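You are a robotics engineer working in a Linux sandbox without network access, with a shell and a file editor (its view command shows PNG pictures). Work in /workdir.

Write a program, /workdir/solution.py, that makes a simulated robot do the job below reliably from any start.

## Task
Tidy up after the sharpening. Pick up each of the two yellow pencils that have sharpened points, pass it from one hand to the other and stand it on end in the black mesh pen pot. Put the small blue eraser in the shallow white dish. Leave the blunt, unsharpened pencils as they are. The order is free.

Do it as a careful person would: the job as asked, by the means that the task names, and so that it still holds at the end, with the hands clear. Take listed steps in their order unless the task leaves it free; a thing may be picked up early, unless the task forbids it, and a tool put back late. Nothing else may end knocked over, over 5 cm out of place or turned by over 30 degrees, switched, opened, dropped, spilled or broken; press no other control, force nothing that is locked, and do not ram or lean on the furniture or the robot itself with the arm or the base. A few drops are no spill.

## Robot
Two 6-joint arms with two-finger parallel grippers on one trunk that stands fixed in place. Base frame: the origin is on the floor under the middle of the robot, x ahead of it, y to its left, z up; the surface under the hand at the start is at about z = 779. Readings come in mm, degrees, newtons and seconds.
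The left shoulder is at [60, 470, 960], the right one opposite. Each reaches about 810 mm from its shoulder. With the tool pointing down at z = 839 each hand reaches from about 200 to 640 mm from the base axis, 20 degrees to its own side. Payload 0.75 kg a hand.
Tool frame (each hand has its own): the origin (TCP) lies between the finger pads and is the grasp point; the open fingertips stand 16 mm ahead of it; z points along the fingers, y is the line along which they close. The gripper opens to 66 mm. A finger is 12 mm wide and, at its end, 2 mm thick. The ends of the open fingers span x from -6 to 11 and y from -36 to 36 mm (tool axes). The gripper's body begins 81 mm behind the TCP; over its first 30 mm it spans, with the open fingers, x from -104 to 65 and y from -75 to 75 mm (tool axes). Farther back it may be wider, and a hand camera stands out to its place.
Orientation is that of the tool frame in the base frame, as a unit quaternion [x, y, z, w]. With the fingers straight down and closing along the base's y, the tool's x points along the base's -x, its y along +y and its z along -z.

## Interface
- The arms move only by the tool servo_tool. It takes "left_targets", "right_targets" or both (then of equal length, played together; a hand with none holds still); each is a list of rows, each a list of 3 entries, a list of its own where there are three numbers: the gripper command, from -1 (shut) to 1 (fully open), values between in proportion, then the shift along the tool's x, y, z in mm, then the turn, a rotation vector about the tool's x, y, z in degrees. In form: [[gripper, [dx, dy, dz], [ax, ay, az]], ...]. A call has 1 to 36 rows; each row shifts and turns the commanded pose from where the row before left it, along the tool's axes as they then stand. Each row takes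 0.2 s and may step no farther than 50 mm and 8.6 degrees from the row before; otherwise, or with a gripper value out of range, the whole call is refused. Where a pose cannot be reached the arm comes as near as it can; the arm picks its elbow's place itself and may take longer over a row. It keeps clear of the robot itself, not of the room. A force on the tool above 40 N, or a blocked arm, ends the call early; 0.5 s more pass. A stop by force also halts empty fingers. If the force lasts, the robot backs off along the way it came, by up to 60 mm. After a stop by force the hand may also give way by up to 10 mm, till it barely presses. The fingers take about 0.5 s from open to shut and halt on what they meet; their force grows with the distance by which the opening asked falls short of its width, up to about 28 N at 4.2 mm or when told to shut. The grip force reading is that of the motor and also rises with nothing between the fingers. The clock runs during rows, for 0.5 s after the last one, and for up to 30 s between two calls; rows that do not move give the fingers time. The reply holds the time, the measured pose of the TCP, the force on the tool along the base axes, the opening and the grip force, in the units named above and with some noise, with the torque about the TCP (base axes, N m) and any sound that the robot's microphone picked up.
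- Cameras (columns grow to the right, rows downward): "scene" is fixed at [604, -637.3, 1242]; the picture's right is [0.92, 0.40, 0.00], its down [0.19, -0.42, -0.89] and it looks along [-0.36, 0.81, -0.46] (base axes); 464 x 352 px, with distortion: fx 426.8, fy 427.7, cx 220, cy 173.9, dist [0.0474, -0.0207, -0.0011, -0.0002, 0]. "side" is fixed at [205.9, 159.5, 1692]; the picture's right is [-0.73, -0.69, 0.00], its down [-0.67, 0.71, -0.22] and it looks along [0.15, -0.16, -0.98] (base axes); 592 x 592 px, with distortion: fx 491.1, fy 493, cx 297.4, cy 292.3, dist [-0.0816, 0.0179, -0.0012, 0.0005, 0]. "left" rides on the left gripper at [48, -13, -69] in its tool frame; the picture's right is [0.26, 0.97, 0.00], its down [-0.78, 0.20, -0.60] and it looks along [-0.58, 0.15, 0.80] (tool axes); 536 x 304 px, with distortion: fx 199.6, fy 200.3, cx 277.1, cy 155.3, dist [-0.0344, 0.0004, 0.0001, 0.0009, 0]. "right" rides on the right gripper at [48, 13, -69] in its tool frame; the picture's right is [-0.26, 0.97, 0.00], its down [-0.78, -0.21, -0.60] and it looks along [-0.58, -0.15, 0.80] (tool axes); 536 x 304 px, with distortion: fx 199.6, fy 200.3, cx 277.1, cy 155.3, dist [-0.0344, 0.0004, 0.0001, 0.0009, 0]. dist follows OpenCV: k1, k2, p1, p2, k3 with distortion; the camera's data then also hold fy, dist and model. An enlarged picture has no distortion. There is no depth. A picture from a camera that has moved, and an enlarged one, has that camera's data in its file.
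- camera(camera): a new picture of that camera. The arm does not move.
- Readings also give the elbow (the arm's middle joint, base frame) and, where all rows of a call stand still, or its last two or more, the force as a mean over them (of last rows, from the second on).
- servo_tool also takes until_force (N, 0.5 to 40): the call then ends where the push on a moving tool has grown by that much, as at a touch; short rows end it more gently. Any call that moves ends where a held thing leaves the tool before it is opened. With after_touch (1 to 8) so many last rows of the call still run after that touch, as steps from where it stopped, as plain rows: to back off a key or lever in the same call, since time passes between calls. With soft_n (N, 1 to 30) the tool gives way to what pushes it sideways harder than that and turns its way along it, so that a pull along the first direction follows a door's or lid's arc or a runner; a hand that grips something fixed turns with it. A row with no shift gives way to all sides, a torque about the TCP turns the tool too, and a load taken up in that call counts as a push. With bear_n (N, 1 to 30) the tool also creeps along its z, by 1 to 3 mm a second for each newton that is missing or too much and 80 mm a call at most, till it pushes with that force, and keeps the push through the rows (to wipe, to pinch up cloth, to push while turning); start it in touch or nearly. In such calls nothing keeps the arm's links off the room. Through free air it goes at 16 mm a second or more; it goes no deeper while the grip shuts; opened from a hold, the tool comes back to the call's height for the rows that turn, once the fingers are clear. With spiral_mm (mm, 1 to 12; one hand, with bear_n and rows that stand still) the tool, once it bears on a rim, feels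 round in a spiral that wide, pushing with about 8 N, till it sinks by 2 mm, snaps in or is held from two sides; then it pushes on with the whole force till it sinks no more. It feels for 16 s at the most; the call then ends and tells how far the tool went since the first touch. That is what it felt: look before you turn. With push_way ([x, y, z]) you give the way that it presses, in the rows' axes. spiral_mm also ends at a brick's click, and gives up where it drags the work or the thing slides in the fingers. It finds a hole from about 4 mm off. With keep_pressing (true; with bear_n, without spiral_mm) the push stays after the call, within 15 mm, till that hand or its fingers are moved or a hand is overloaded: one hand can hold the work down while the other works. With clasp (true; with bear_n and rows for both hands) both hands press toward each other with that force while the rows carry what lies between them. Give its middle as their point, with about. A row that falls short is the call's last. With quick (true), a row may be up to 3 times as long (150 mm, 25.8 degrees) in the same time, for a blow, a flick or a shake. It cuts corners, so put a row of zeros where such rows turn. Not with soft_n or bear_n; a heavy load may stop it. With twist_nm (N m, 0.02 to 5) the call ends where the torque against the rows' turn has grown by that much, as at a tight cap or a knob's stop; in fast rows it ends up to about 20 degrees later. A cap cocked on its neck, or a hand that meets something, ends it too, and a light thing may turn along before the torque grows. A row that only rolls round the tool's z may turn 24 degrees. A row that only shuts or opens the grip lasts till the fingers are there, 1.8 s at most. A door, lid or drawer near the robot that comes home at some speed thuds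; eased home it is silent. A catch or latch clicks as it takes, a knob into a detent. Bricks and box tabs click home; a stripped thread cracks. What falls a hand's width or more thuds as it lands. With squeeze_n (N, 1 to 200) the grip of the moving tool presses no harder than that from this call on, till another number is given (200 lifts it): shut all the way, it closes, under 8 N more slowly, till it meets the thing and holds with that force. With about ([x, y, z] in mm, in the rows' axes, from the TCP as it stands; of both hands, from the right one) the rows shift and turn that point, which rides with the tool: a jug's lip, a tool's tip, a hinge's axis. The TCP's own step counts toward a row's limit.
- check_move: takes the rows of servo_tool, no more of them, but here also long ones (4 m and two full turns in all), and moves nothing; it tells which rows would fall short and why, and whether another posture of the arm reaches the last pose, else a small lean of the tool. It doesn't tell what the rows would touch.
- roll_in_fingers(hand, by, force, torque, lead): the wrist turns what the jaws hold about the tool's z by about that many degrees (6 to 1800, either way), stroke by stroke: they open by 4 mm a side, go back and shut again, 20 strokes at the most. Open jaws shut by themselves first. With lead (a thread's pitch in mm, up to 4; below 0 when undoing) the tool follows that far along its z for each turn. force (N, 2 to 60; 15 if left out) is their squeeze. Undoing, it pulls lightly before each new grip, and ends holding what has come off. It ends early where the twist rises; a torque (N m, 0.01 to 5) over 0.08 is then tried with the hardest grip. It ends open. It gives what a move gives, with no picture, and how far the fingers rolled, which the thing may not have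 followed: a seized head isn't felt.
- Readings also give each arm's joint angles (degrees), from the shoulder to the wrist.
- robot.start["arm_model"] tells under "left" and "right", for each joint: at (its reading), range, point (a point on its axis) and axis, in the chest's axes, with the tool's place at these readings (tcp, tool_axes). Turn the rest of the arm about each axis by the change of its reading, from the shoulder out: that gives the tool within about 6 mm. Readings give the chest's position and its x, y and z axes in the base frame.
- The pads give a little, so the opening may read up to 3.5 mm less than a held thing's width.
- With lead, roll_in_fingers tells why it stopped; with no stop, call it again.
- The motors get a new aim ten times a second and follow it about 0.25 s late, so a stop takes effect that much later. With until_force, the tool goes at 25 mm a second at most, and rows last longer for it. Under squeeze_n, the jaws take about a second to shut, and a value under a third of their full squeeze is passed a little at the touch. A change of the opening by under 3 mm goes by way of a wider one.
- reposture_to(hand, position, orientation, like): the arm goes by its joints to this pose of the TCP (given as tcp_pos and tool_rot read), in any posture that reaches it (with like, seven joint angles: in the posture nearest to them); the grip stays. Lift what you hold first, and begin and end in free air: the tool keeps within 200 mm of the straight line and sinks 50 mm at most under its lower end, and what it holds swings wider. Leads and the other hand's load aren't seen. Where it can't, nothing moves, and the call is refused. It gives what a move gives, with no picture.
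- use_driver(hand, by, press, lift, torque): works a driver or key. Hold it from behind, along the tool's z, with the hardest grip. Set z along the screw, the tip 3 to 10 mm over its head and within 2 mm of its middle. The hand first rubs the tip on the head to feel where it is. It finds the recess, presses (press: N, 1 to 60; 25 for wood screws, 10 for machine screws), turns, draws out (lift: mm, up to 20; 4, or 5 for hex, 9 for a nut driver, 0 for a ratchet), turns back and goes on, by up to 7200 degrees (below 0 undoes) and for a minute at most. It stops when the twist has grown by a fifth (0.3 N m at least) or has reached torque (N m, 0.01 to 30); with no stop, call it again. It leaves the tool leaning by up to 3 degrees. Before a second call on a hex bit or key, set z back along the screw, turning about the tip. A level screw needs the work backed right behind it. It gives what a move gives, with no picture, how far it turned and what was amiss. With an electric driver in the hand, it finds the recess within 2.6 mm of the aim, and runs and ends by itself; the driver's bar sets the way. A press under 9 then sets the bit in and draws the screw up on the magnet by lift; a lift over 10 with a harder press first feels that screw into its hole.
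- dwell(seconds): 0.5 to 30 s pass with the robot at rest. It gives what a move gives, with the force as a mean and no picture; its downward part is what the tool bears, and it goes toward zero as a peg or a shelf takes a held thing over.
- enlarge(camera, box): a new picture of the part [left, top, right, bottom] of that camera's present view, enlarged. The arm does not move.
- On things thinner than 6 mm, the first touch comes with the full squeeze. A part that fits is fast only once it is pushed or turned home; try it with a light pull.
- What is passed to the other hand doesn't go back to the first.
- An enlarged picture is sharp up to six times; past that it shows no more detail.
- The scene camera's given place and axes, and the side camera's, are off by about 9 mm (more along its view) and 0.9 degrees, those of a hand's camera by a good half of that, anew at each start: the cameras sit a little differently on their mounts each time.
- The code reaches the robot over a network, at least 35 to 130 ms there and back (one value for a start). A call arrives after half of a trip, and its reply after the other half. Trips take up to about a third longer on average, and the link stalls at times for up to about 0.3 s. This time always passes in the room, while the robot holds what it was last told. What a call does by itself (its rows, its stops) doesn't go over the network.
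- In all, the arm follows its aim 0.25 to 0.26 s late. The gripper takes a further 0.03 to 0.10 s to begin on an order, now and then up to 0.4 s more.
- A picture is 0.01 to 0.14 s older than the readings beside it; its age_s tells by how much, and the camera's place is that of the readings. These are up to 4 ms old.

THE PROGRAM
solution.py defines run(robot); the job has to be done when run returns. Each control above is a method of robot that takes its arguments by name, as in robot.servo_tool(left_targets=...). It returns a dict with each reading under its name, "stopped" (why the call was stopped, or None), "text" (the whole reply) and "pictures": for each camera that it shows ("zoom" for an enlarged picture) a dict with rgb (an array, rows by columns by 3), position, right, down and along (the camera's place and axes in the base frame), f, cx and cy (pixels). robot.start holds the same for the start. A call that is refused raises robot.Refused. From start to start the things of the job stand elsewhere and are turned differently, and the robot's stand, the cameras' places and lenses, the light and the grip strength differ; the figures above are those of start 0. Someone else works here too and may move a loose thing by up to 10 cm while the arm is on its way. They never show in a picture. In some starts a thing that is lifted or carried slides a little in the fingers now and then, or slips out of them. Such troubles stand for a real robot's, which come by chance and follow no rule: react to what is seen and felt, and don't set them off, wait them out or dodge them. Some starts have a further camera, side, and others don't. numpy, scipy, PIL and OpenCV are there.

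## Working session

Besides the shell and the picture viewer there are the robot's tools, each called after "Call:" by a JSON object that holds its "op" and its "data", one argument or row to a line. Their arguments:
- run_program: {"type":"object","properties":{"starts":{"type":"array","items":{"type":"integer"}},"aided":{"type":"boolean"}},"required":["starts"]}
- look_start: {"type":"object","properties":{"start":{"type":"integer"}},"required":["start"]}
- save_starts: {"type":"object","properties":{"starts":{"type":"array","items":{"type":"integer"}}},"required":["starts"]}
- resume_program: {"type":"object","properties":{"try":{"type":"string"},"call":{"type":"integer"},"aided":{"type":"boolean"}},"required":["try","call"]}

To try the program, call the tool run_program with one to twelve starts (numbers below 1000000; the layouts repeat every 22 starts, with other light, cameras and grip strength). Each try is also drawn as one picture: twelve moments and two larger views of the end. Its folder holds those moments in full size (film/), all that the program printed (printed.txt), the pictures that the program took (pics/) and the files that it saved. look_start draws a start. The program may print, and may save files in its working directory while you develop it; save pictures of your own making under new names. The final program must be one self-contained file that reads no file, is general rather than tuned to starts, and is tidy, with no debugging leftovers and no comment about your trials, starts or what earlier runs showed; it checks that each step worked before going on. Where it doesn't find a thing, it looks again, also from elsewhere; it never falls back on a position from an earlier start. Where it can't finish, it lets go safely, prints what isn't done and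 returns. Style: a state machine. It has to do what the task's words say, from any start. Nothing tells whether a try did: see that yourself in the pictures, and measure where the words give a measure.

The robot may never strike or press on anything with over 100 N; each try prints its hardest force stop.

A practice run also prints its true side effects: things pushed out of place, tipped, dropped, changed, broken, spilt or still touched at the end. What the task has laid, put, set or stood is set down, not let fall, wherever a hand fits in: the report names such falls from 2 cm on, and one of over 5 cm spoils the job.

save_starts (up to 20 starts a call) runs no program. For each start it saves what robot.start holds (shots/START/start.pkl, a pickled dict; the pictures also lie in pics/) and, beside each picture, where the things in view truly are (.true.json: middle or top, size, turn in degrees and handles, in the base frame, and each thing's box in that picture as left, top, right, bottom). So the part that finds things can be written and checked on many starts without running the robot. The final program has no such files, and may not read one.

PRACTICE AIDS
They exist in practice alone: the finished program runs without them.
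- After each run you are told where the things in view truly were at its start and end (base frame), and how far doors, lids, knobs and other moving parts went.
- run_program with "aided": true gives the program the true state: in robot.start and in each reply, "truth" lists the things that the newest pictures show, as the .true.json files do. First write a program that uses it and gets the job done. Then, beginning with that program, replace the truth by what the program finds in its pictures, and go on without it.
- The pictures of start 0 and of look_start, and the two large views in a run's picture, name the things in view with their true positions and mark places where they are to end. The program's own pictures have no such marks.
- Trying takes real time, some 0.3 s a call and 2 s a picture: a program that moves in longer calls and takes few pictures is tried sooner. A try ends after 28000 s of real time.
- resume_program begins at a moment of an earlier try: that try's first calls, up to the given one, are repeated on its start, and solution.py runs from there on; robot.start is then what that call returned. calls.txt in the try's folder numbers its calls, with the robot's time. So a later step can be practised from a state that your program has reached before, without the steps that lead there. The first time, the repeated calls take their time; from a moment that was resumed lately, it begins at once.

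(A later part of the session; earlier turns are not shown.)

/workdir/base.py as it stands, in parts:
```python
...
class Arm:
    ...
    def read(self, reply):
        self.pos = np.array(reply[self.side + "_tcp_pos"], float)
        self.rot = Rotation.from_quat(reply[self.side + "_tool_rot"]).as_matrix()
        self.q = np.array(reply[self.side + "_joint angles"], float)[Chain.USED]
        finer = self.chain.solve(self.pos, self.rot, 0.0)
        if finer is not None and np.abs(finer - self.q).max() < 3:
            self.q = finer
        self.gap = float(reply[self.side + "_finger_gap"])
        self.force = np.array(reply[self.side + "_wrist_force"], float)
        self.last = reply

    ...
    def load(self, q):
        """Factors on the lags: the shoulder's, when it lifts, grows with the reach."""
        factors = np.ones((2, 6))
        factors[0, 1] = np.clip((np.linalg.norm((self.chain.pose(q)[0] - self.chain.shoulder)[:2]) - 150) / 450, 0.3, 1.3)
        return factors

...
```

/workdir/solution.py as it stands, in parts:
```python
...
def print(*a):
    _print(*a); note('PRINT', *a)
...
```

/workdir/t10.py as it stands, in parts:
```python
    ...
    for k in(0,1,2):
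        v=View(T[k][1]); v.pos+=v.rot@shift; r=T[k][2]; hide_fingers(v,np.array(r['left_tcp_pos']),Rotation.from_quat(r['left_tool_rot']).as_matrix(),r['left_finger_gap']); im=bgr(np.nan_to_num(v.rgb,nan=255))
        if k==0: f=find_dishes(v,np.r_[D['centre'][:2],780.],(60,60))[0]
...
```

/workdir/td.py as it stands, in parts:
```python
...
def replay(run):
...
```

```bash
cd /workdir; python - <<'E'
import pickle,numpy as np
from td import *
O=replay('015_start40')
for o in O:
    if 44<=o['i']<=57 or 90<=o['i']<=93:
        print(o['i'],o['h'][0],o['n'],'p',o['p'],'F',o['F'],'T',o['r'][o['h']+'_ft_torque'],'q',np.array(o['r'][o['h']+'_joint angles']),'el',o['r'][o['h']+'_elbow'], o['r']['left_tcp_pos'])
E
```

```text
45 r 2 p [421.8 -27.4 802.6] F [ 7.5 10.9  0.1] T [-0.34, 0.15, -0.04] q [53.1 51.1  0.  58.8 -7.6 65.  55.6] el [221.5, -254.5, 1100.9] [268.5, 240.6, 1052.3]
46 r 8 p [421.3 -27.5 875.4] F [ 0.2  0.5 -8.5] T [0.18, -0.16, 0.02] q [53.1 46.4  0.  53.3 -7.  75.6 53.8] el [213.3, -264.6, 1123.5] [268.4, 240.6, 1052.4]
47 r 9 p [ 421.   -27.7 1001. ] F [-18.6 -25.5  -9.9] T [0.24, -0.22, -0.01] q [ 53.1  48.6   0.   24.9  -6.9 101.1  50.7] el [220.1, -258.8, 1108.2] [268.4, 240.6, 1052.5]
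48 r 36 p [439.8 -10.7 991.2] F [-19.6 -28.3  -8.8] T [0.26, -0.09, 0.09] q [52.6 46.6  0.  31.4 -6.4 89.5 46.8] el [216.9, -264.0, 1124.4] [268.9, 241.1, 1052.4]
49 r 2 p [439.8 -10.7 991.9] F [-20.5 -28.2 -10.6] T [0.31, -0.15, 0.13] q [52.6 46.7  0.  31.2 -6.4 89.6 46.8] el [218.9, -265.1, 1122.5] [268.9, 241.1, 1052.3]
50 r 34 p [442.   -7.1 983.5] F [-12.7 -15.8  -7.4] T [0.22, -0.23, 0.05] q [52.6 46.   0.  34.1 -6.3 86.2 46.1] el [217.9, -265.4, 1125.7] [268.8, 241.0, 1052.3]
51 r 2 p [441.8  -7.4 985.5] F [-18.  -24.  -10.2] T [0.26, -0.26, 0.01] q [52.6 46.1  0.  33.7 -6.3 86.6 46.2] el [217.9, -265.4, 1125.7] [268.8, 241.0, 1052.3]
52 r 34 p [444.8  -4.1 985.7] F [-14.  -17.9  -7.3] T [0.29, -0.15, 0.09] q [52.5 45.2  0.  35.5 -6.1 83.9 45.5] el [214.3, -267.1, 1129.5] [268.8, 241.0, 1052.3]
53 r 2 p [444.8  -4.  985.8] F [-12.8 -17.1  -6.9] T [0.29, -0.16, 0.1] q [52.5 45.2  0.  35.5 -6.1 83.9 45.5] el [214.3, -267.1, 1129.5] [268.8, 241.0, 1052.3]
54 r 33 p [447.1  -1.3 986. ] F [-10.6 -12.9  -4.7] T [-0.01, -0.1, 0.05] q [52.3 44.5  0.  37.1 -5.8 81.5 44.6] el [217.3, -269.4, 1131.1] [268.7, 241.0, 1052.2]
55 r 2 p [446.2  -2.4 977. ] F [14.4 19.1  7.4] T [-0.33, 0.16, 0.01] q [52.3 44.4  0.  38.9 -5.8 80.5 44.7] el [215.4, -270.7, 1132.7] [268.7, 241.0, 1052.2]
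56 r 9 p [420.5 -27.  856.4] F [2.8 2.5 5.5] T [-0.01, 0.03, 0.02] q [53.3 46.7  0.  56.6 -7.3 71.2 55.5] el [214.8, -265.8, 1118.7] [268.7, 240.9, 1052.2]
57 r 6 p [419.8 -26.8 815.7] F [4.3 5.2 5.8] T [-0.25, 0.27, -0.04] q [53.3 49.8  0.  58.5 -7.4 66.6 56.1] el [220.7, -256.4, 1109.6] [268.7, 240.9, 1052.2]
90 r 8 p [ 417.7 -106.2  871.2] F [-1.3 -1.4 -9.4] T [0.21, -0.31, 0.04] q [47.3 32.6  0.  79.1 -5.2 62.8 42.9] el [204.5, -315.2, 1182.8] [268.6, 240.9, 1052.4]
91 r 30 p [417.1 -94.  929.5] F [4.  4.8 4.5] T [-0.3, 0.29, 0.08] q [ 46.8  32.5   0.  126.1   0.9 -76.6   0. ] el [206.1, -316.1, 1178.2] [268.6, 240.9, 1052.5]
92 l 17 p [ 378.2  -10.  1030. ] F [-7.2 11.3  1.4] T [0.35, 0.25, 0.04] q [ 56.7  13.    0.  107.3   2.1 -13.5  -2.6] el [128.6, 365.5, 1241.5] [378.2, -10.0, 1030.0]
```

View /workdir/runs/015_start40/film.png

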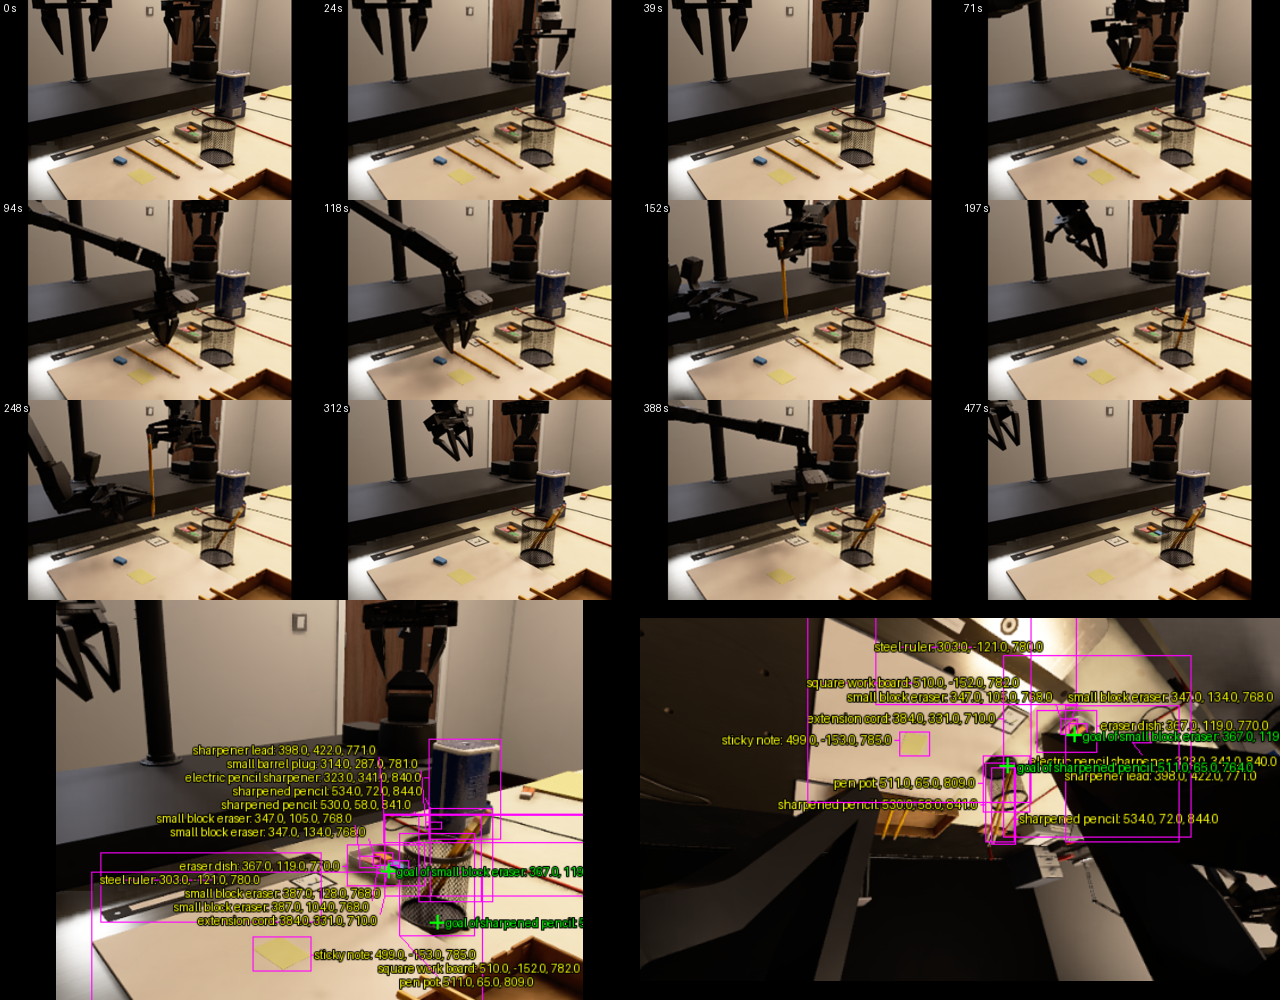

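```bash
cd /workdir; cat > t22.py <<'E'
import pickle,sys,glob,re,numpy as np
for run in sorted(f for a in sys.argv[1:] for f in glob.glob(f'runs/{a}*')):
    D=pickle.load(open(run+'/dev.pkl','rb'))
    st=[(int(m[1]),m[2]) for m in re.finditer(r'\[c(\d+) .*\] == (\w+)',open(run+'/notes.txt').read())]
    out={}
    for i,(n,kw,r) in enumerate(D['log']):
        if n!='servo_tool': continue
        h='left' if 'left_targets' in kw else 'right'
        e=r[h+'_joint angles'][3]; F=np.linalg.norm(r[h+'_wrist_force'])
        s=[b for a,b in st if a<=i][-1]
        if e<44 or F>30:
            k=(s,h[0]); o=out.get(k,(99,0,0)); out[k]=(min(o[0],round(e)),max(o[1],round(F)),i+1 if round(e)<o[0] else o[2])
    print(run[5:],out)
E
python t22.py 015 012 011
```

```text
011_start13 {('PICK_PENCIL', 'r'): (36, 21, 14), ('STAND_PENCIL', 'r'): (40, 33, 55), ('CHECK_POT', 'r'): (42, 26, 159), ('LAY_DOWN', 'r'): (30, 28, 204)}
011_start17 {('STAND_PENCIL', 'r'): (34, 31, 56), ('CHECK_POT', 'r'): (37, 36, 77), ('LAY_DOWN', 'r'): (28, 32, 195)}
011_start2 {('PICK_PENCIL', 'r'): (37, 32, 16), ('LAY_DOWN', 'r'): (29, 32, 200), ('PLACE_ERASER', 'l'): (27, 35, 283), ('PICK_ERASER', 'l'): (39, 24, 440)}
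011_start3 {('PICK_ERASER', 'l'): (41, 20, 181)}
011_start4 {('PASS_PENCIL', 'r'): (40, 9, 33)}
011_start6 {('PICK_ERASER', 'l'): (39, 33, 205)}
012_start15 {('PICK_PENCIL', 'r'): (34, 30, 31), ('LAY_DOWN', 'r'): (34, 31, 175), ('PICK_ERASER', 'l'): (40, 31, 180)}
012_start2 {('PICK_PENCIL', 'r'): (38, 32, 12), ('LAY_DOWN', 'r'): (31, 39, 178), ('RECOVER', 'r'): (32, 35, 180)}
012_start5 {('STAND_PENCIL', 'r'): (33, 22, 55)}
012_start7 {('PICK_ERASER', 'l'): (38, 34, 187)}
012_start8 {('PICK_PENCIL', 'r'): (54, 32, 22), ('PASS_PENCIL', 'r'): (22, 25, 40), ('PICK_ERASER', 'l'): (32, 32, 205)}
012_start9 {('PICK_PENCIL', 'r'): (41, 6, 14), ('PICK_ERASER', 'l'): (47, 34, 455), ('RECOVER', 'l'): (50, 32, 448)}
015_start22 {('CHECK_POT', 'r'): (59, 30, 144), ('LAY_DOWN', 'r'): (43, 10, 198), ('PICK_ERASER', 'l'): (33, 37, 200)}
015_start23 {('STAND_PENCIL', 'l'): (46, 31, 148), ('STAND_PENCIL', 'r'): (34, 32, 76), ('PICK_PENCIL', 'r'): (52, 30, 113), ('PASS_PENCIL', 'r'): (40, 8, 128), ('CHECK_POT', 'r'): (37, 19, 196)}
015_start31 {}
015_start32 {('PICK_PENCIL', 'r'): (50, 33, 15)}
015_start33 {('PASS_PENCIL', 'r'): (41, 9, 31)}
015_start34 {('SURVEY', 'l'): (33, 32, 7), ('PICK_ERASER', 'l'): (31, 3, 213)}
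015_start36 {('CHECK_POT', 'r'): (49, 34, 69), ('PICK_PENCIL', 'l'): (49, 31, 76), ('STAND_PENCIL', 'r'): (49, 31, 121), ('PICK_ERASER', 'r'): (48, 32, 157), ('PICK_ERASER', 'l'): (41, 34, 196)}
015_start38 {('PASS_PENCIL', 'r'): (43, 9, 33), ('STAND_PENCIL', 'r'): (41, 6, 140)}
015_start40 {('PASS_PENCIL', 'r'): (25, 36, 47), ('RECOVER', 'r'): (31, 35, 49), ('PICK_PENCIL', 'r'): (38, 37, 139), ('PICK_ERASER', 'l'): (39, 31, 216), ('LAY_DOWN', 'r'): (51, 31, 270)}
015_start41 {('PASS_PENCIL', 'r'): (37, 11, 33), ('CHECK_POT', 'r'): (35, 34, 145), ('PICK_ERASER', 'l'): (59, 31, 225)}
015_start42 {('PICK_PENCIL', 'r'): (42, 33, 16), ('PICK_ERASER', 'l'): (31, 31, 186), ('RECOVER', 'l'): (42, 31, 146)}
015_start43 {('CHECK_POT', 'r'): (52, 32, 73), ('PICK_ERASER', 'l'): (48, 31, 182)}
```

```bash
cd /workdir; grep -n -B14 -A3 PRINT runs/015_start23/notes.txt | cut -c1-200; echo; grep -n -B8 -A3 PRINT runs/015_start34/notes.txt | cut -c1-200; cat sv2.py | head -30
```

```text
8-[c9 v5 16s] == CHOOSE
9-[c9 v5 16s] == PICK_PENCIL
10-[c11 v7 16s] leads [(0.51, [520.0, -34.0]), (0.51, [504.0, -32.0]), (0.49, [522.0, -108.0]), (0.48, [502.0, -106.0])]
11-[c13 v7 23s] calib right [ 0.49 -0.32  4.2 ] 93.37
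12-[c13 v8 23s] pencil 0.51 [516.  -26.  788.9] 148.0 [0.21 0.06]
13-[c13 v8 23s] pencil 0.49 [ 513.3 -100.8  788.9] 148.23 [0.2  0.05]
14-[c13 v8 23s] inspect sharpened pencil right [520.  -34.  788.9] Sighting(score=0.5711143016815186, pos=([516. , -26. , 788.9]), yaw=0.0) True
15-[c13 v8 23s] grip pose (5.573445671711316, ([471. , -26. , 788.9]), 0.0, 22)
16-[c15 v9 26s] refind [-0.47  2.74] -0.81
17-[c20 v10 32s] refind [0.59 5.53] -1.31
18-[c28 v10 41s] touch [-1.8 -2.4 -3.1 -2.8  0.   0. ] 10.5
19-[c30 v11 43s] refind [ -3.91 -15.29] 2.44
20-[c30 v11 43s] straddle [474.96 -24.87 797.02] [ 7.72 -1.03 -0.38]
21-[c31 v11 44s] grasp right 0.0 [-30.91  -2.83  29.67] [-0.92 -0.01  0.39]
22:[c32 v11 45s] PRINT PICK_PENCIL: the right hand did not get the pencil
23-[c32 v11 45s] == RECOVER
24-[c36 v11 54s] == CHOOSE
25-[c36 v11 54s] == PICK_PENCIL
--
66-[c125 v35 183s] refind [-2.76 -8.86] 1.58
67-[c125 v35 183s] straddle [475.02 -13.85 794.71] [ 5.19 -0.71 -0.08]
68-[c126 v35 184s] grasp right 6.9 [-35.32  -0.95  26.8 ] [-0.92 -0.    0.39]
69-[c127 v35 187s] == PASS_PENCIL
70-[c137 v39 205s] taking [ 0.63  0.12 34.54] [-0.96 -0.02 -0.27] [ 13.43   9.77 100.67]
71-[c142 v41 210s] taking [-2.26 -0.12 -0.49] [-0.96  0.01 -0.28] [ 13.82   9.35 102.4 ]
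72-[c144 v41 212s] grasp left 6.0 [58.63 -0.01 23.75] [-0.96  0.   -0.27]
73-[c147 v41 217s] == STAND_PENCIL
74-[c147 v41 217s] free line ((16.676192420618804), ([ 0.96, 23.3 ,  0.  ]), ([ 0.19, -0.12,  0.97]))
75-[c151 v42 229s] pot 0.74 [ 7. 13.  0.] 0.57 [-10.15   3.     4.08]
76-[c153 v43 234s] pot 0.62 [ 1. 31.  0.] 0.35 [-3.71 -0.65  1.88]
77-[c153 v43 234s] ends [[ 10.43  21.72 150.24] [ 35.48   7.51 272.6 ] [ 10.81  21.5  152.08] [ 36.08   7.18 275.51]]
78-[c153 v43 234s] foot [5.76 0.52 6.12] [ 0.2  -0.11  0.97] [ 0.19 -0.12  0.97] 152.52
79-[c159 v44 242s] floor again 0.68 [-4.2 -9.3  0. ]
80:[c159 v44 242s] PRINT STAND_PENCIL: the pot has shifted
81-[c159 v44 242s] == RECOVER
82-[c164 v44 253s] == CHOOSE
83-[c164 v44 253s] == STAND_PENCIL

74-[c127 v45 200s] grasp left 5.3 [58.53  2.37 21.55] [-0.96 -0.03 -0.28]
75-[c130 v45 205s] == STAND_PENCIL
76-[c130 v45 205s] free line ((18.295895764923657), ([ 1.29, 19.96,  0.  ]), ([ 0.17, -0.15,  0.97]))
77-[c133 v46 215s] pot 0.82 [ 1. 25.  0.] 0.57 [-11.26  19.47   4.77]
78-[c135 v47 220s] pot 0.51 [7. 7. 0.] 0.43 [ 2.1   6.64 12.34]
79-[c135 v47 220s] ends [[ -6.18  24.09 145.96] [ 16.92   2.5  269.27] [ -6.56  24.44 143.96] [ 16.54   2.86 267.24]]
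80-[c135 v47 220s] foot [-11.19   7.61   0.1 ] [ 0.18 -0.17  0.97] [ 0.17 -0.15  0.97] 157.03
81-[c139 v48 226s] floor again 0.64 [ 4.72 11.01  0.  ]
82:[c139 v48 226s] PRINT STAND_PENCIL: the pot has shifted
83-[c139 v48 226s] == RECOVER
84-[c144 v48 235s] == CHOOSE
85-[c144 v48 235s] == STAND_PENCIL
"""python sv2.py cols scale RUN:[views] ..."""
import sys; from sv import *
ims=[]
for a in sys.argv[3:]:
    run,ks=a.split(':'); V,_=load(run)
    for k in eval(ks):
        if k>=len(V): continue
        v=V[k]; im=bgr(255*(v.raw/255.)**0.7)
        for p in v.marks: cv2.circle(im,tuple(np.round(np.clip(p,-999,1999)).astype(int).tolist()),3,(255,0,255),1)
        if im.shape[1]!=536: f=min(340/im.shape[1],304/im.shape[0]); im=cv2.resize(im,None,fx=f,fy=f,interpolation=cv2.INTER_AREA)
        else: im=im[:,110:450]
        im=np.ascontiguousarray(im); cv2.putText(im,run.split('start')[1]+':'+str(k),(3,16),0,0.6,(0,200,0),2); ims.append(im)
cv2.imwrite('/workdir/v/a.png',mont(ims,int(sys.argv[1]),float(sys.argv[2])))
```

```bash
cd /workdir; grep -n -B3 -A4 PRINT runs/015_start41/notes.txt | cut -c1-260; python sv2.py 3 1.2 "015_start23:[43,44,11]" "015_start34:[47,48,46]"
```

```text
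67-[c135 v37 204s] == CHECK_POT
68-[c138 v38 209s] pot 0.58 [13. -5.  0.] 0.31 [11.44 10.73 -5.53]
69-[c141 v40 213s] pot? Sighting(score=np.float32(0.64628613), pos=([539.41, 143.03, 764.  ]), yaw=0.0) Sighting(score=0.21615290641784668, pos=([515.49, 146.11, 867.48]), yaw=(0.0))
70:[c141 v40 213s] PRINT CHECK_POT: the pot is not in sight
71-[c141 v40 213s] == RECOVER
72-[c144 v40 220s] == CHOOSE
73-[c144 v40 220s] == CHECK_POT
74-[c146 v41 224s] inspect pot right [508.41 112.03 764.  ] Sighting(score=np.float32(0.6985589), pos=([537.41, 141.03, 764.  ]), yaw=0.0) True
75-[c148 v42 227s] inspect pot right [537.41 141.03 764.  ] Sighting(score=np.float32(0.6259523), pos=([518.41, 122.03, 764.  ]), yaw=0.0) True
76-[c151 v43 234s] pot 0.68 [7. 1. 0.] 0.32 [  0.3  -16.96   7.3 ]
77-[c154 v45 239s] pot? Sighting(score=np.float32(0.6513418), pos=([531.41, 135.03, 764.  ]), yaw=0.0) Sighting(score=0.21972621977329254, pos=([503.86, 135.27, 879.14]), yaw=(0.0))
78:[c154 v45 239s] PRINT CHECK_POT: the pot is not in sight
79-[c154 v45 239s] == RECOVER
80-[c157 v45 245s] == CHOOSE
81-[c157 v45 245s] == CHECK_POT
82-[c159 v46 248s] inspect pot right [518.41 122.03 764.  ] Sighting(score=np.float32(0.554978), pos=([523.41, 127.03, 764.  ]), yaw=0.0) False
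83-[c161 v47 251s] inspect pot right [523.41 127.03 764.  ] Sighting(score=np.float32(0.6719517), pos=([522.41, 126.03, 764.  ]), yaw=0.0) True
84-[c164 v48 258s] pot 0.75 [ 7. -5.  0.] 0.32 [ -3.66 -19.63   6.56]
85-[c167 v50 263s] pot? Sighting(score=np.float32(0.6450948), pos=([535.41, 139.03, 764.  ]), yaw=0.0) Sighting(score=0.2140091061592102, pos=([512.14, 141.3 , 870.87]), yaw=(0.0))
86:[c167 v50 263s] PRINT CHECK_POT: the pot is not in sight
87-[c167 v50 263s] == RECOVER
88-[c170 v50 269s] == CHOOSE
89-[c170 v50 269s] == CHECK_POT
90-[c172 v51 273s] inspect pot right [522.41 126.03 764.  ] Sighting(score=np.float32(0.5748405), pos=([521.41, 125.03, 764.  ]), yaw=0.0) True
```

View /workdir/v/a.png

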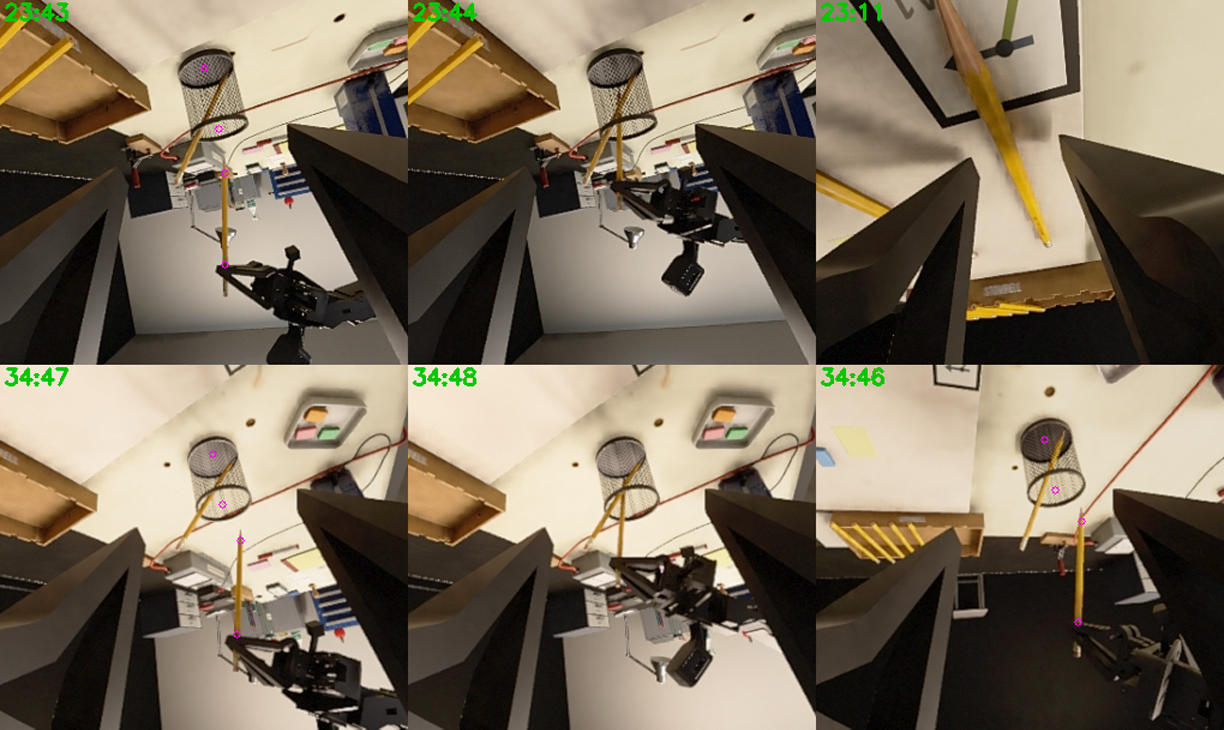

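```bash
cd /workdir; sed -n 25,36p runs/015_start23/notes.txt | cut -c1-200; python td.py 015_start23 "[(17,31),(44,56)]"; grep -n -B12 -A14 "did not get" runs/015_start40/notes.txt | cut -c1-200; python sv2.py 3 1.2 "015_start41:[38,40,45,41,46,50]"
```

```text
[c36 v11 54s] == PICK_PENCIL
[c38 v12 57s] pencil 0.49 [ 515.29 -100.59  788.9 ] 150.0 [0.21 0.05]
[c38 v12 57s] pencil 0.46 [473.23 -15.1  788.9 ] 65.83 [0.27 0.  ]
[c38 v12 57s] inspect sharpened pencil right [ 513.3 -100.8  788.9] Sighting(score=0.5307762622833252, pos=([ 515.29, -100.59,  788.9 ]), yaw=5.9999999999999964) True
[c38 v12 57s] grip pose (1.1870030156702986, ([ 470.53, -105.29,  788.9 ]), 5.9999999999999964, 8)
[c40 v13 60s] refind [-1.48  2.73] -0.91
[c42 v14 62s] refind [0.51 5.56] -0.23
[c50 v14 72s] touch [-3.1 -1.7 -3.9 -1.7 -0.2 -0.1] 11.7
[c52 v15 73s] refind [-0.55 -1.7 ] 0.83
[c52 v15 73s] straddle [ 470.81 -104.93  793.15] [ 1.83 -0.89  0.05]
[c53 v15 74s] grasp right 7.0 [-41.09  -0.85  18.04] [-0.99  0.    0.15]
[c54 v15 77s] == PASS_PENCIL
17 r 3 p [467.  -29.3 824.1] p-cmd [3.8 1.2 4.9] F [4.1 4.2 2.3] q [50.39 58.33 59.69] lag [0.29 0.28 0.4 ] 34.0
18 r 3 p [468.  -25.3 829. ] p-cmd [ 2.6 -0.3  3.2] F [-13.9 -19.1   1.5] q [50.68 56.73 60.6 ] lag [ 0.01  0.65 -0.44] 34.0
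19 r 3 p [469.1 -24.4 828.2] p-cmd [  1.5  -2.1 -16.3] F [13.4 17.8 -2.4] q [50.71 56.91 59.92] lag [-2.23  1.37 -0.59] 34.0
21 r 4 p [467.5 -26.7 818.7] p-cmd [0.6 4.6 7.4] F [2.1 4.4 5. ] q [50.64 59.01 57.79] lag [0.47 0.47 0.11] 34.0
22 r 3 p [467.4 -27.9 814.1] p-cmd [-0.   2.7  5.7] F [-2.5 -2.2  4.7] q [51.09 58.95 57.79] lag [ 0.39  0.39 -0.23] 34.0
23 r 3 p [467.5 -28.2 812.3] p-cmd [0.1 2.4 6.9] F [-0.2  0.9  4.6] q [51.22 59.07 57.57] lag [ 0.52  0.37 -0.35] 34.0
24 r 3 p [468.7 -28.4 809.9] p-cmd [1.3 2.2 7.5] F [0.3 1.3 4.6] q [51.52 59.07 57.23] lag [ 0.49  0.46 -0.33] 34.0
25 r 3 p [468.7 -28.4 806.8] p-cmd [1.3 2.3 7.4] F [2.7 3.6 5.2] q [51.79 59.16 56.89] lag [ 0.49  0.45 -0.32] 34.0
26 r 3 p [468.9 -28.3 804. ] p-cmd [1.6 2.4 7.6] F [2.8 3.8 6.4] q [52.06 59.24 56.52] lag [ 0.49  0.45 -0.28] 34.2
27 r 3 p [469.3 -27.8 804. ] p-cmd [ 2.   2.9 10.6] F [1.  2.2 8.8] q [52.13 59.09 56.48] lag [ 0.69  0.67 -0.56] 33.6
28 r 3 p [469.5 -27.5 804. ] p-cmd [ 2.2  3.3 13.6] F [-4.1 -3.9 10. ] q [52.09 59.2  56.24] lag [ 1.01  0.62 -0.64] 33.5
29 r 3 p [471.5 -25.  808. ] p-cmd [ 0.9 -0.3 -5. ] F [-10.4 -15.1  -0.5] q [52.18 58.32 56.57] lag [-0.94  0.93 -0.55] 34.1
31 r 2 p [472.2 -23.9 812.4] p-cmd [ 1.6  0.8 -0.6] F [-4.5 -6.4  1.2] q [51.85 58.08 56.74] lag [-0.61  1.17 -0.72] 0.0

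44 r 3 p [ 467.6 -107.3  813.3] p-cmd [-0.3  2.8  5. ] F [-7.3 -6.9  3.2] q [43.89 70.52 59.56] lag [0.51 0.03 0.04] 34.2
45 r 3 p [ 467.3 -107.9  810.2] p-cmd [-0.6  2.2  4.9] F [-7.4 -6.9  3.6] q [44.2  70.54 59.46] lag [ 0.46  0.12 -0.23] 34.2
46 r 3 p [ 468.2 -107.3  808.5] p-cmd [0.4 2.8 6.2] F [-1.  -0.2  4.8] q [44.41 70.53 59.03] lag [ 0.53  0.24 -0.18] 34.2
47 r 3 p [ 468.  -107.3  804.6] p-cmd [0.2 2.9 5.2] F [-0.1 -0.3  4.7] q [44.8  70.6  58.66] lag [ 0.42  0.27 -0.18] 34.2
48 r 3 p [ 468.3 -107.2  802.9] p-cmd [0.5 3.  6.5] F [-5.4 -4.1  6.2] q [45.01 70.54 58.5 ] lag [ 0.48  0.42 -0.39] 33.9
49 r 3 p [ 468.8 -106.7  802.7] p-cmd [1.1 3.5 9.3] F [ 3.3  4.3 11. ] q [45.01 70.61 58.18] lag [ 0.77  0.44 -0.45] 33.6
50 r 3 p [ 469.3 -106.1  802.6] p-cmd [ 1.6  4.2 12.2] F [-2.3 -0.7 13.1] q [45.07 70.53 58.04] lag [ 1.    0.6  -0.67] 33.6
51 r 3 p [ 470.5 -105.3  804.8] p-cmd [ 0.4 -0.3 -2.4] F [-10.   -9.8   0.5] q [45.04 70.14 58.3 ] lag [-0.49  0.48 -0.35] 33.9
53 r 2 p [ 470.7 -105.   805. ] p-cmd [ 0.6  0.  -2.2] F [ -9.9 -10.3   0.7] q [45.03 70.12 58.24] lag [-0.49  0.5  -0.29] 7.0
54 r 8 p [ 468.9 -105.8  880.6] p-cmd [ -1.9  -2.5 -19.5] F [-0.4  0.3 -8.2] q [39.24 65.51 69.15] lag [-2.   -0.06 -0.1 ] 7.0
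55 r 31 p [416.9 -64.3 940. ] p-cmd [  1.8   0.6 -10.2] F [ 8.   8.4 -9.7] q [ 32.97 121.38 -73.26] lag [-1.22  0.42 -0.34] 7.0
56 l 17 p [ 371.7   17.3 1050.6] p-cmd [-0.7  4.2  2.3] F [-7.3 10.6  0.4] q [  6.97 112.27 -13.68] lag [ 0.87 -0.59 -0.42] 66.1

117-[c212 v53 311s] standing 0.75 [-28.88  13.12   0.  ] [ 48.64 -29.16 168.24] [15.75 13.  ]
118-[c212 v53 311s] standing 0.15 [18.38 40.69  0.  ] [-72.65 -35.86 148.17] [17. 14.]
119-[c212 v53 311s] == CHOOSE
120-[c212 v53 311s] == PICK_ERASER
121-[c214 v55 311s] leads [(1.14, [410.0, -158.0]), (0.87, [427.0, -166.0])]
122-[c217 v56 320s] inspect blue eraser left [ 410.21 -157.82  789.5 ] Sighting(score=0.914437547326088, pos=([ 418.55, -164.57,  789.5 ]), yaw=18.434911727905273) True
123-[c217 v56 320s] grip pose ((29.606124434722158), ([ 418.55, -164.57,  789.5 ]), 288.4349117279053, 48)
124-[c232 v58 338s] touch [-3.2 -0.1  0.1] 7.7
125-[c234 v59 339s] straddle [ 423.31 -159.67  794.85] [19.29 -1.32  3.62]
126-[c240 v59 347s] touch [-0.7  0.   0. ] 7.8
127-[c242 v60 348s] straddle [ 414.41 -143.01  794.4 ] [ 1.78 -1.25  0.74]
128-[c243 v60 350s] grasp left 0.0 [ 2.   -1.07 10.78] [-0.67  0.02  0.74]
129:[c244 v60 351s] PRINT PICK_ERASER: the left hand did not get the eraser
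130-[c244 v60 351s] == RECOVER
131-[c248 v60 360s] == CHOOSE
132-[c248 v60 360s] == PICK_ERASER
133-[c250 v61 363s] inspect blue eraser right [ 418.55 -164.57  789.5 ] Sighting(score=0.7927799969911575, pos=([ 430.94, -164.58,  789.5 ]), yaw=16.699138641357422) True
134-[c250 v61 363s] grip pose (0.760111202654169, ([ 430.94, -164.58,  789.5 ]), 16.699138641357422, 3)
135-[c265 v63 380s] touch [-4.1 -2.3 -4.  -2.2 -0.1 -0.1] 19.4
136-[c267 v64 382s] straddle [ 425.33 -158.62  789.85] [-0.39  0.07 -0.38]
137-[c268 v64 383s] grasp right 16.0 [ 0.38 -0.94 11.73] [-1.   -0.    0.05]
138-[c269 v64 385s] == LAY_DOWN
139-[c269 v64 385s] grip pose ((7.766426354067896), ([406.18, -23.22, 790.6 ]), -20, 3)
140-[c279 v64 399s] touch [-2.2 -6.6 -1.  -0.2 -0.1] 9.4
141-[c284 v64 409s] == CHOOSE
142-[c284 v64 409s] == PICK_ERASER
143-[c286 v65 413s] inspect blue eraser left [406.18 -23.22 790.6 ] Sighting(score=0.8899249881505966, pos=([394.99, -31.57, 790.6 ]), yaw=160.01688385009766) True
```

View /workdir/v/a.png

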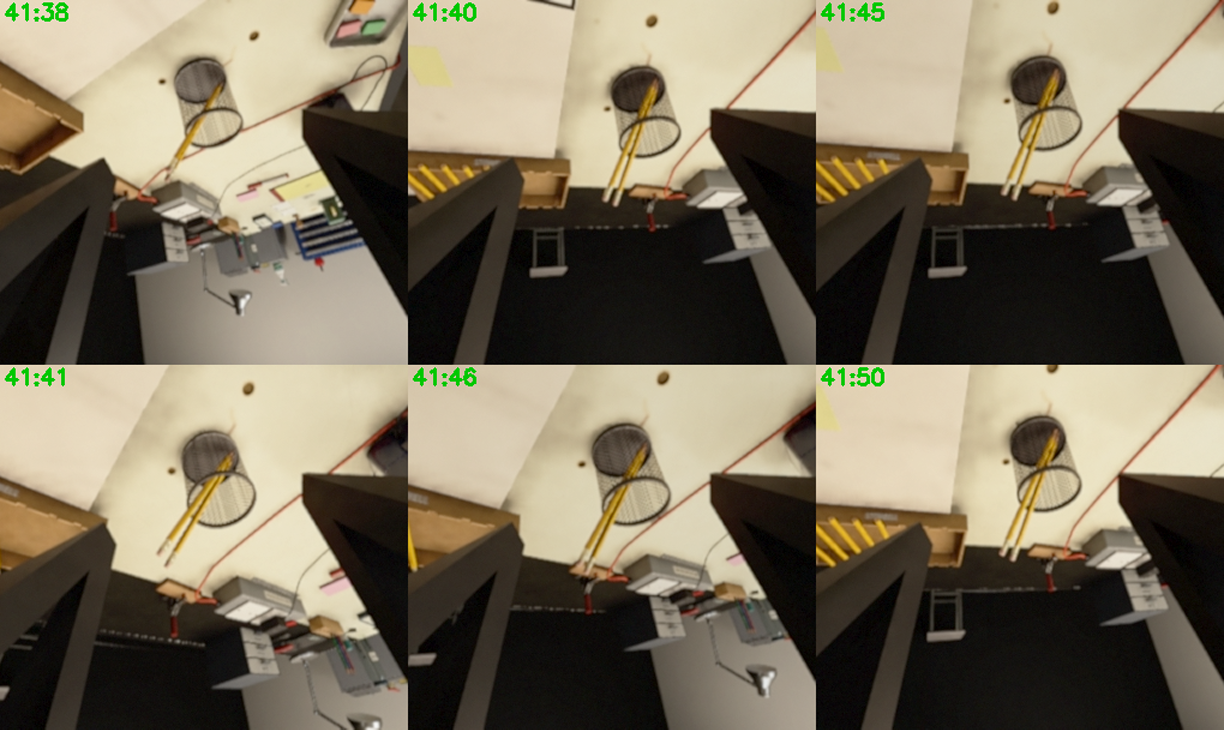

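```bash
cd /workdir; cat > t23.py <<'E'
import sys,glob,re,numpy as np
from td import *
rows=[]
for run in sorted(f for a in sys.argv[1:] for f in glob.glob(f'runs/{a}*')):
    O={o['i']:o for o in replay(run[5:])}; txt=open(run+'/notes.txt').read()
    st=[(int(m[1]),m[2]) for m in re.finditer(r'\[c(\d+) .*\] == (\w+)',txt)]
    for m in re.finditer(r'\[c(\d+) .*\] touch \[(.*)\]',txt):
        c=int(m[1]); s=[b for a,b in st if a<c][-1]
        a,b=O[c],O.get(c+1); n=O.get(c+2) or O.get(c+3)
        if not s.startswith('PICK') or b is None or n is None: continue
        g=n['n']==2
        rows.append((b['cmd'][2]-a['p'][2],b['p'][2]-a['p'][2],n['p'][2]-a['p'][2] if g else np.nan,a['p'][2]-a['cmd'][2],np.degrees(np.arccos(-a['R'][2,2])),n['gap'] if g else np.nan,s[5:8]+a['h'][0],run[5:]))
rows.sort()
R=np.array([r[:6] for r in rows],float)
for lo,hi in((-9,2),(2,3),(3,4),(4,5),(5,6),(6,7),(7,8),(8,20)):
    k=(R[:,0]>=lo)&(R[:,0]<hi)
    if k.any(): print(lo,hi,k.sum(),'rise',np.percentile(R[k,1],[0,50,100]),'at grasp',np.nanpercentile(R[k,2],[0,50,100]))
for r in rows:
    if r[2]>4 or r[5]<5: print(np.array(r[:6]),r[6:])
E
python t23.py 015 012 011; python sv2.py 3 1.2 "015_start40:[56,57,58,59,60]" "015_start42:[]"; grep -n -B8 -A12 "cannot get" runs/015_start42/notes.txt | cut -c1-200
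```

```text
-9 2 5 rise [0.  0.2 4.8] at grasp [0.1 0.4 1.4]
2 3 7 rise [0.  0.2 0.9] at grasp [-0.2  0.3  1.5]
3 4 15 rise [-0.1  0.3  3.3] at grasp [0.1 0.7 3.3]
4 5 16 rise [-0.1  0.2  2.2] at grasp [-0.1  0.4  2.4]
5 6 16 rise [0.  0.2 0.9] at grasp [0.  0.3 1.3]
6 7 16 rise [0.  0.3 1.9] at grasp [-0.2  0.9  1.7]
7 8 8 rise [-0.1  0.3  1.6] at grasp [0.  0.5 1.7]
8 20 31 rise [-0.4  0.3  4. ] at grasp [-0.1  0.5  8.4]
[ 9.   4.   8.4 13.6 22.5  0. ] ('PENr', '015_start23')
[ 9.4  1.8  4.4 13.2  8.8  5.9] ('PENr', '012_start15')
[20.6  0.  -1.  -4.4 48.1  0. ] ('ERAl', '015_start40')
73-[c139 v42 205s] pot 0.6 [37. 43.  0.] 0.26 [ 4.23 22.13 15.75]
74-[c140 v43 205s] standing 0.72 [-32.81  19.69   0.  ] [ 64.73 -30.17 155.24] [ 9.25 12.  ]
75-[c140 v43 205s] standing 0.01 [-2.62  5.25  0.  ] [-32.05  71.47 175.64] [ 0.   12.75]
76-[c140 v43 205s] == CHOOSE
77-[c140 v43 205s] == PICK_ERASER
78-[c142 v45 205s] leads [(1.21, [392.0, -163.0]), (0.98, [394.0, -161.0]), (0.45, [319.0, 306.0])]
79-[c145 v46 215s] inspect blue eraser left [ 392.01 -162.54  789.5 ] Sighting(score=1.0379409790039062, pos=([ 401.71, -171.41,  789.5 ]), yaw=9.462260246276855) True
80-[c145 v46 215s] grip pose None
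81:[c145 v46 215s] PRINT PICK_ERASER: the left hand cannot get there
82-[c145 v46 215s] == RECOVER
83-[c148 v46 222s] == CHOOSE
84-[c148 v46 222s] == PICK_ERASER
85-[c150 v47 224s] inspect blue eraser right [ 401.71 -171.41  789.5 ] Sighting(score=1.0205712914466858, pos=([ 416.02, -159.89,  789.5 ]), yaw=11.309946060180664) True
86-[c150 v47 224s] grip pose (0.9907389176324983, ([ 416.02, -159.89,  789.5 ]), 11.309946060180664, 3)
87-[c164 v49 241s] touch [-3.5 -2.8 -2.8 -2.8 -3.3 -0.1  0. ] 18.8
88-[c166 v50 242s] straddle [ 405.86 -154.4   789.69] [1.77 1.29 0.91]
89-[c167 v50 243s] grasp right 16.0 [ 2.83  1.01 11.47] [-1.    0.02  0.06]
90-[c168 v50 245s] == LAY_DOWN
91-[c168 v50 245s] grip pose ((8.727796463267733), ([405.58, -19.19, 791.95]), -40, 3)
92-[c180 v50 262s] touch [-4.2 -1.7 -4.4 -2.1 -3.  -2.5 -0.4 -0.1] 12.8
93-[c185 v50 273s] == CHOOSE
```

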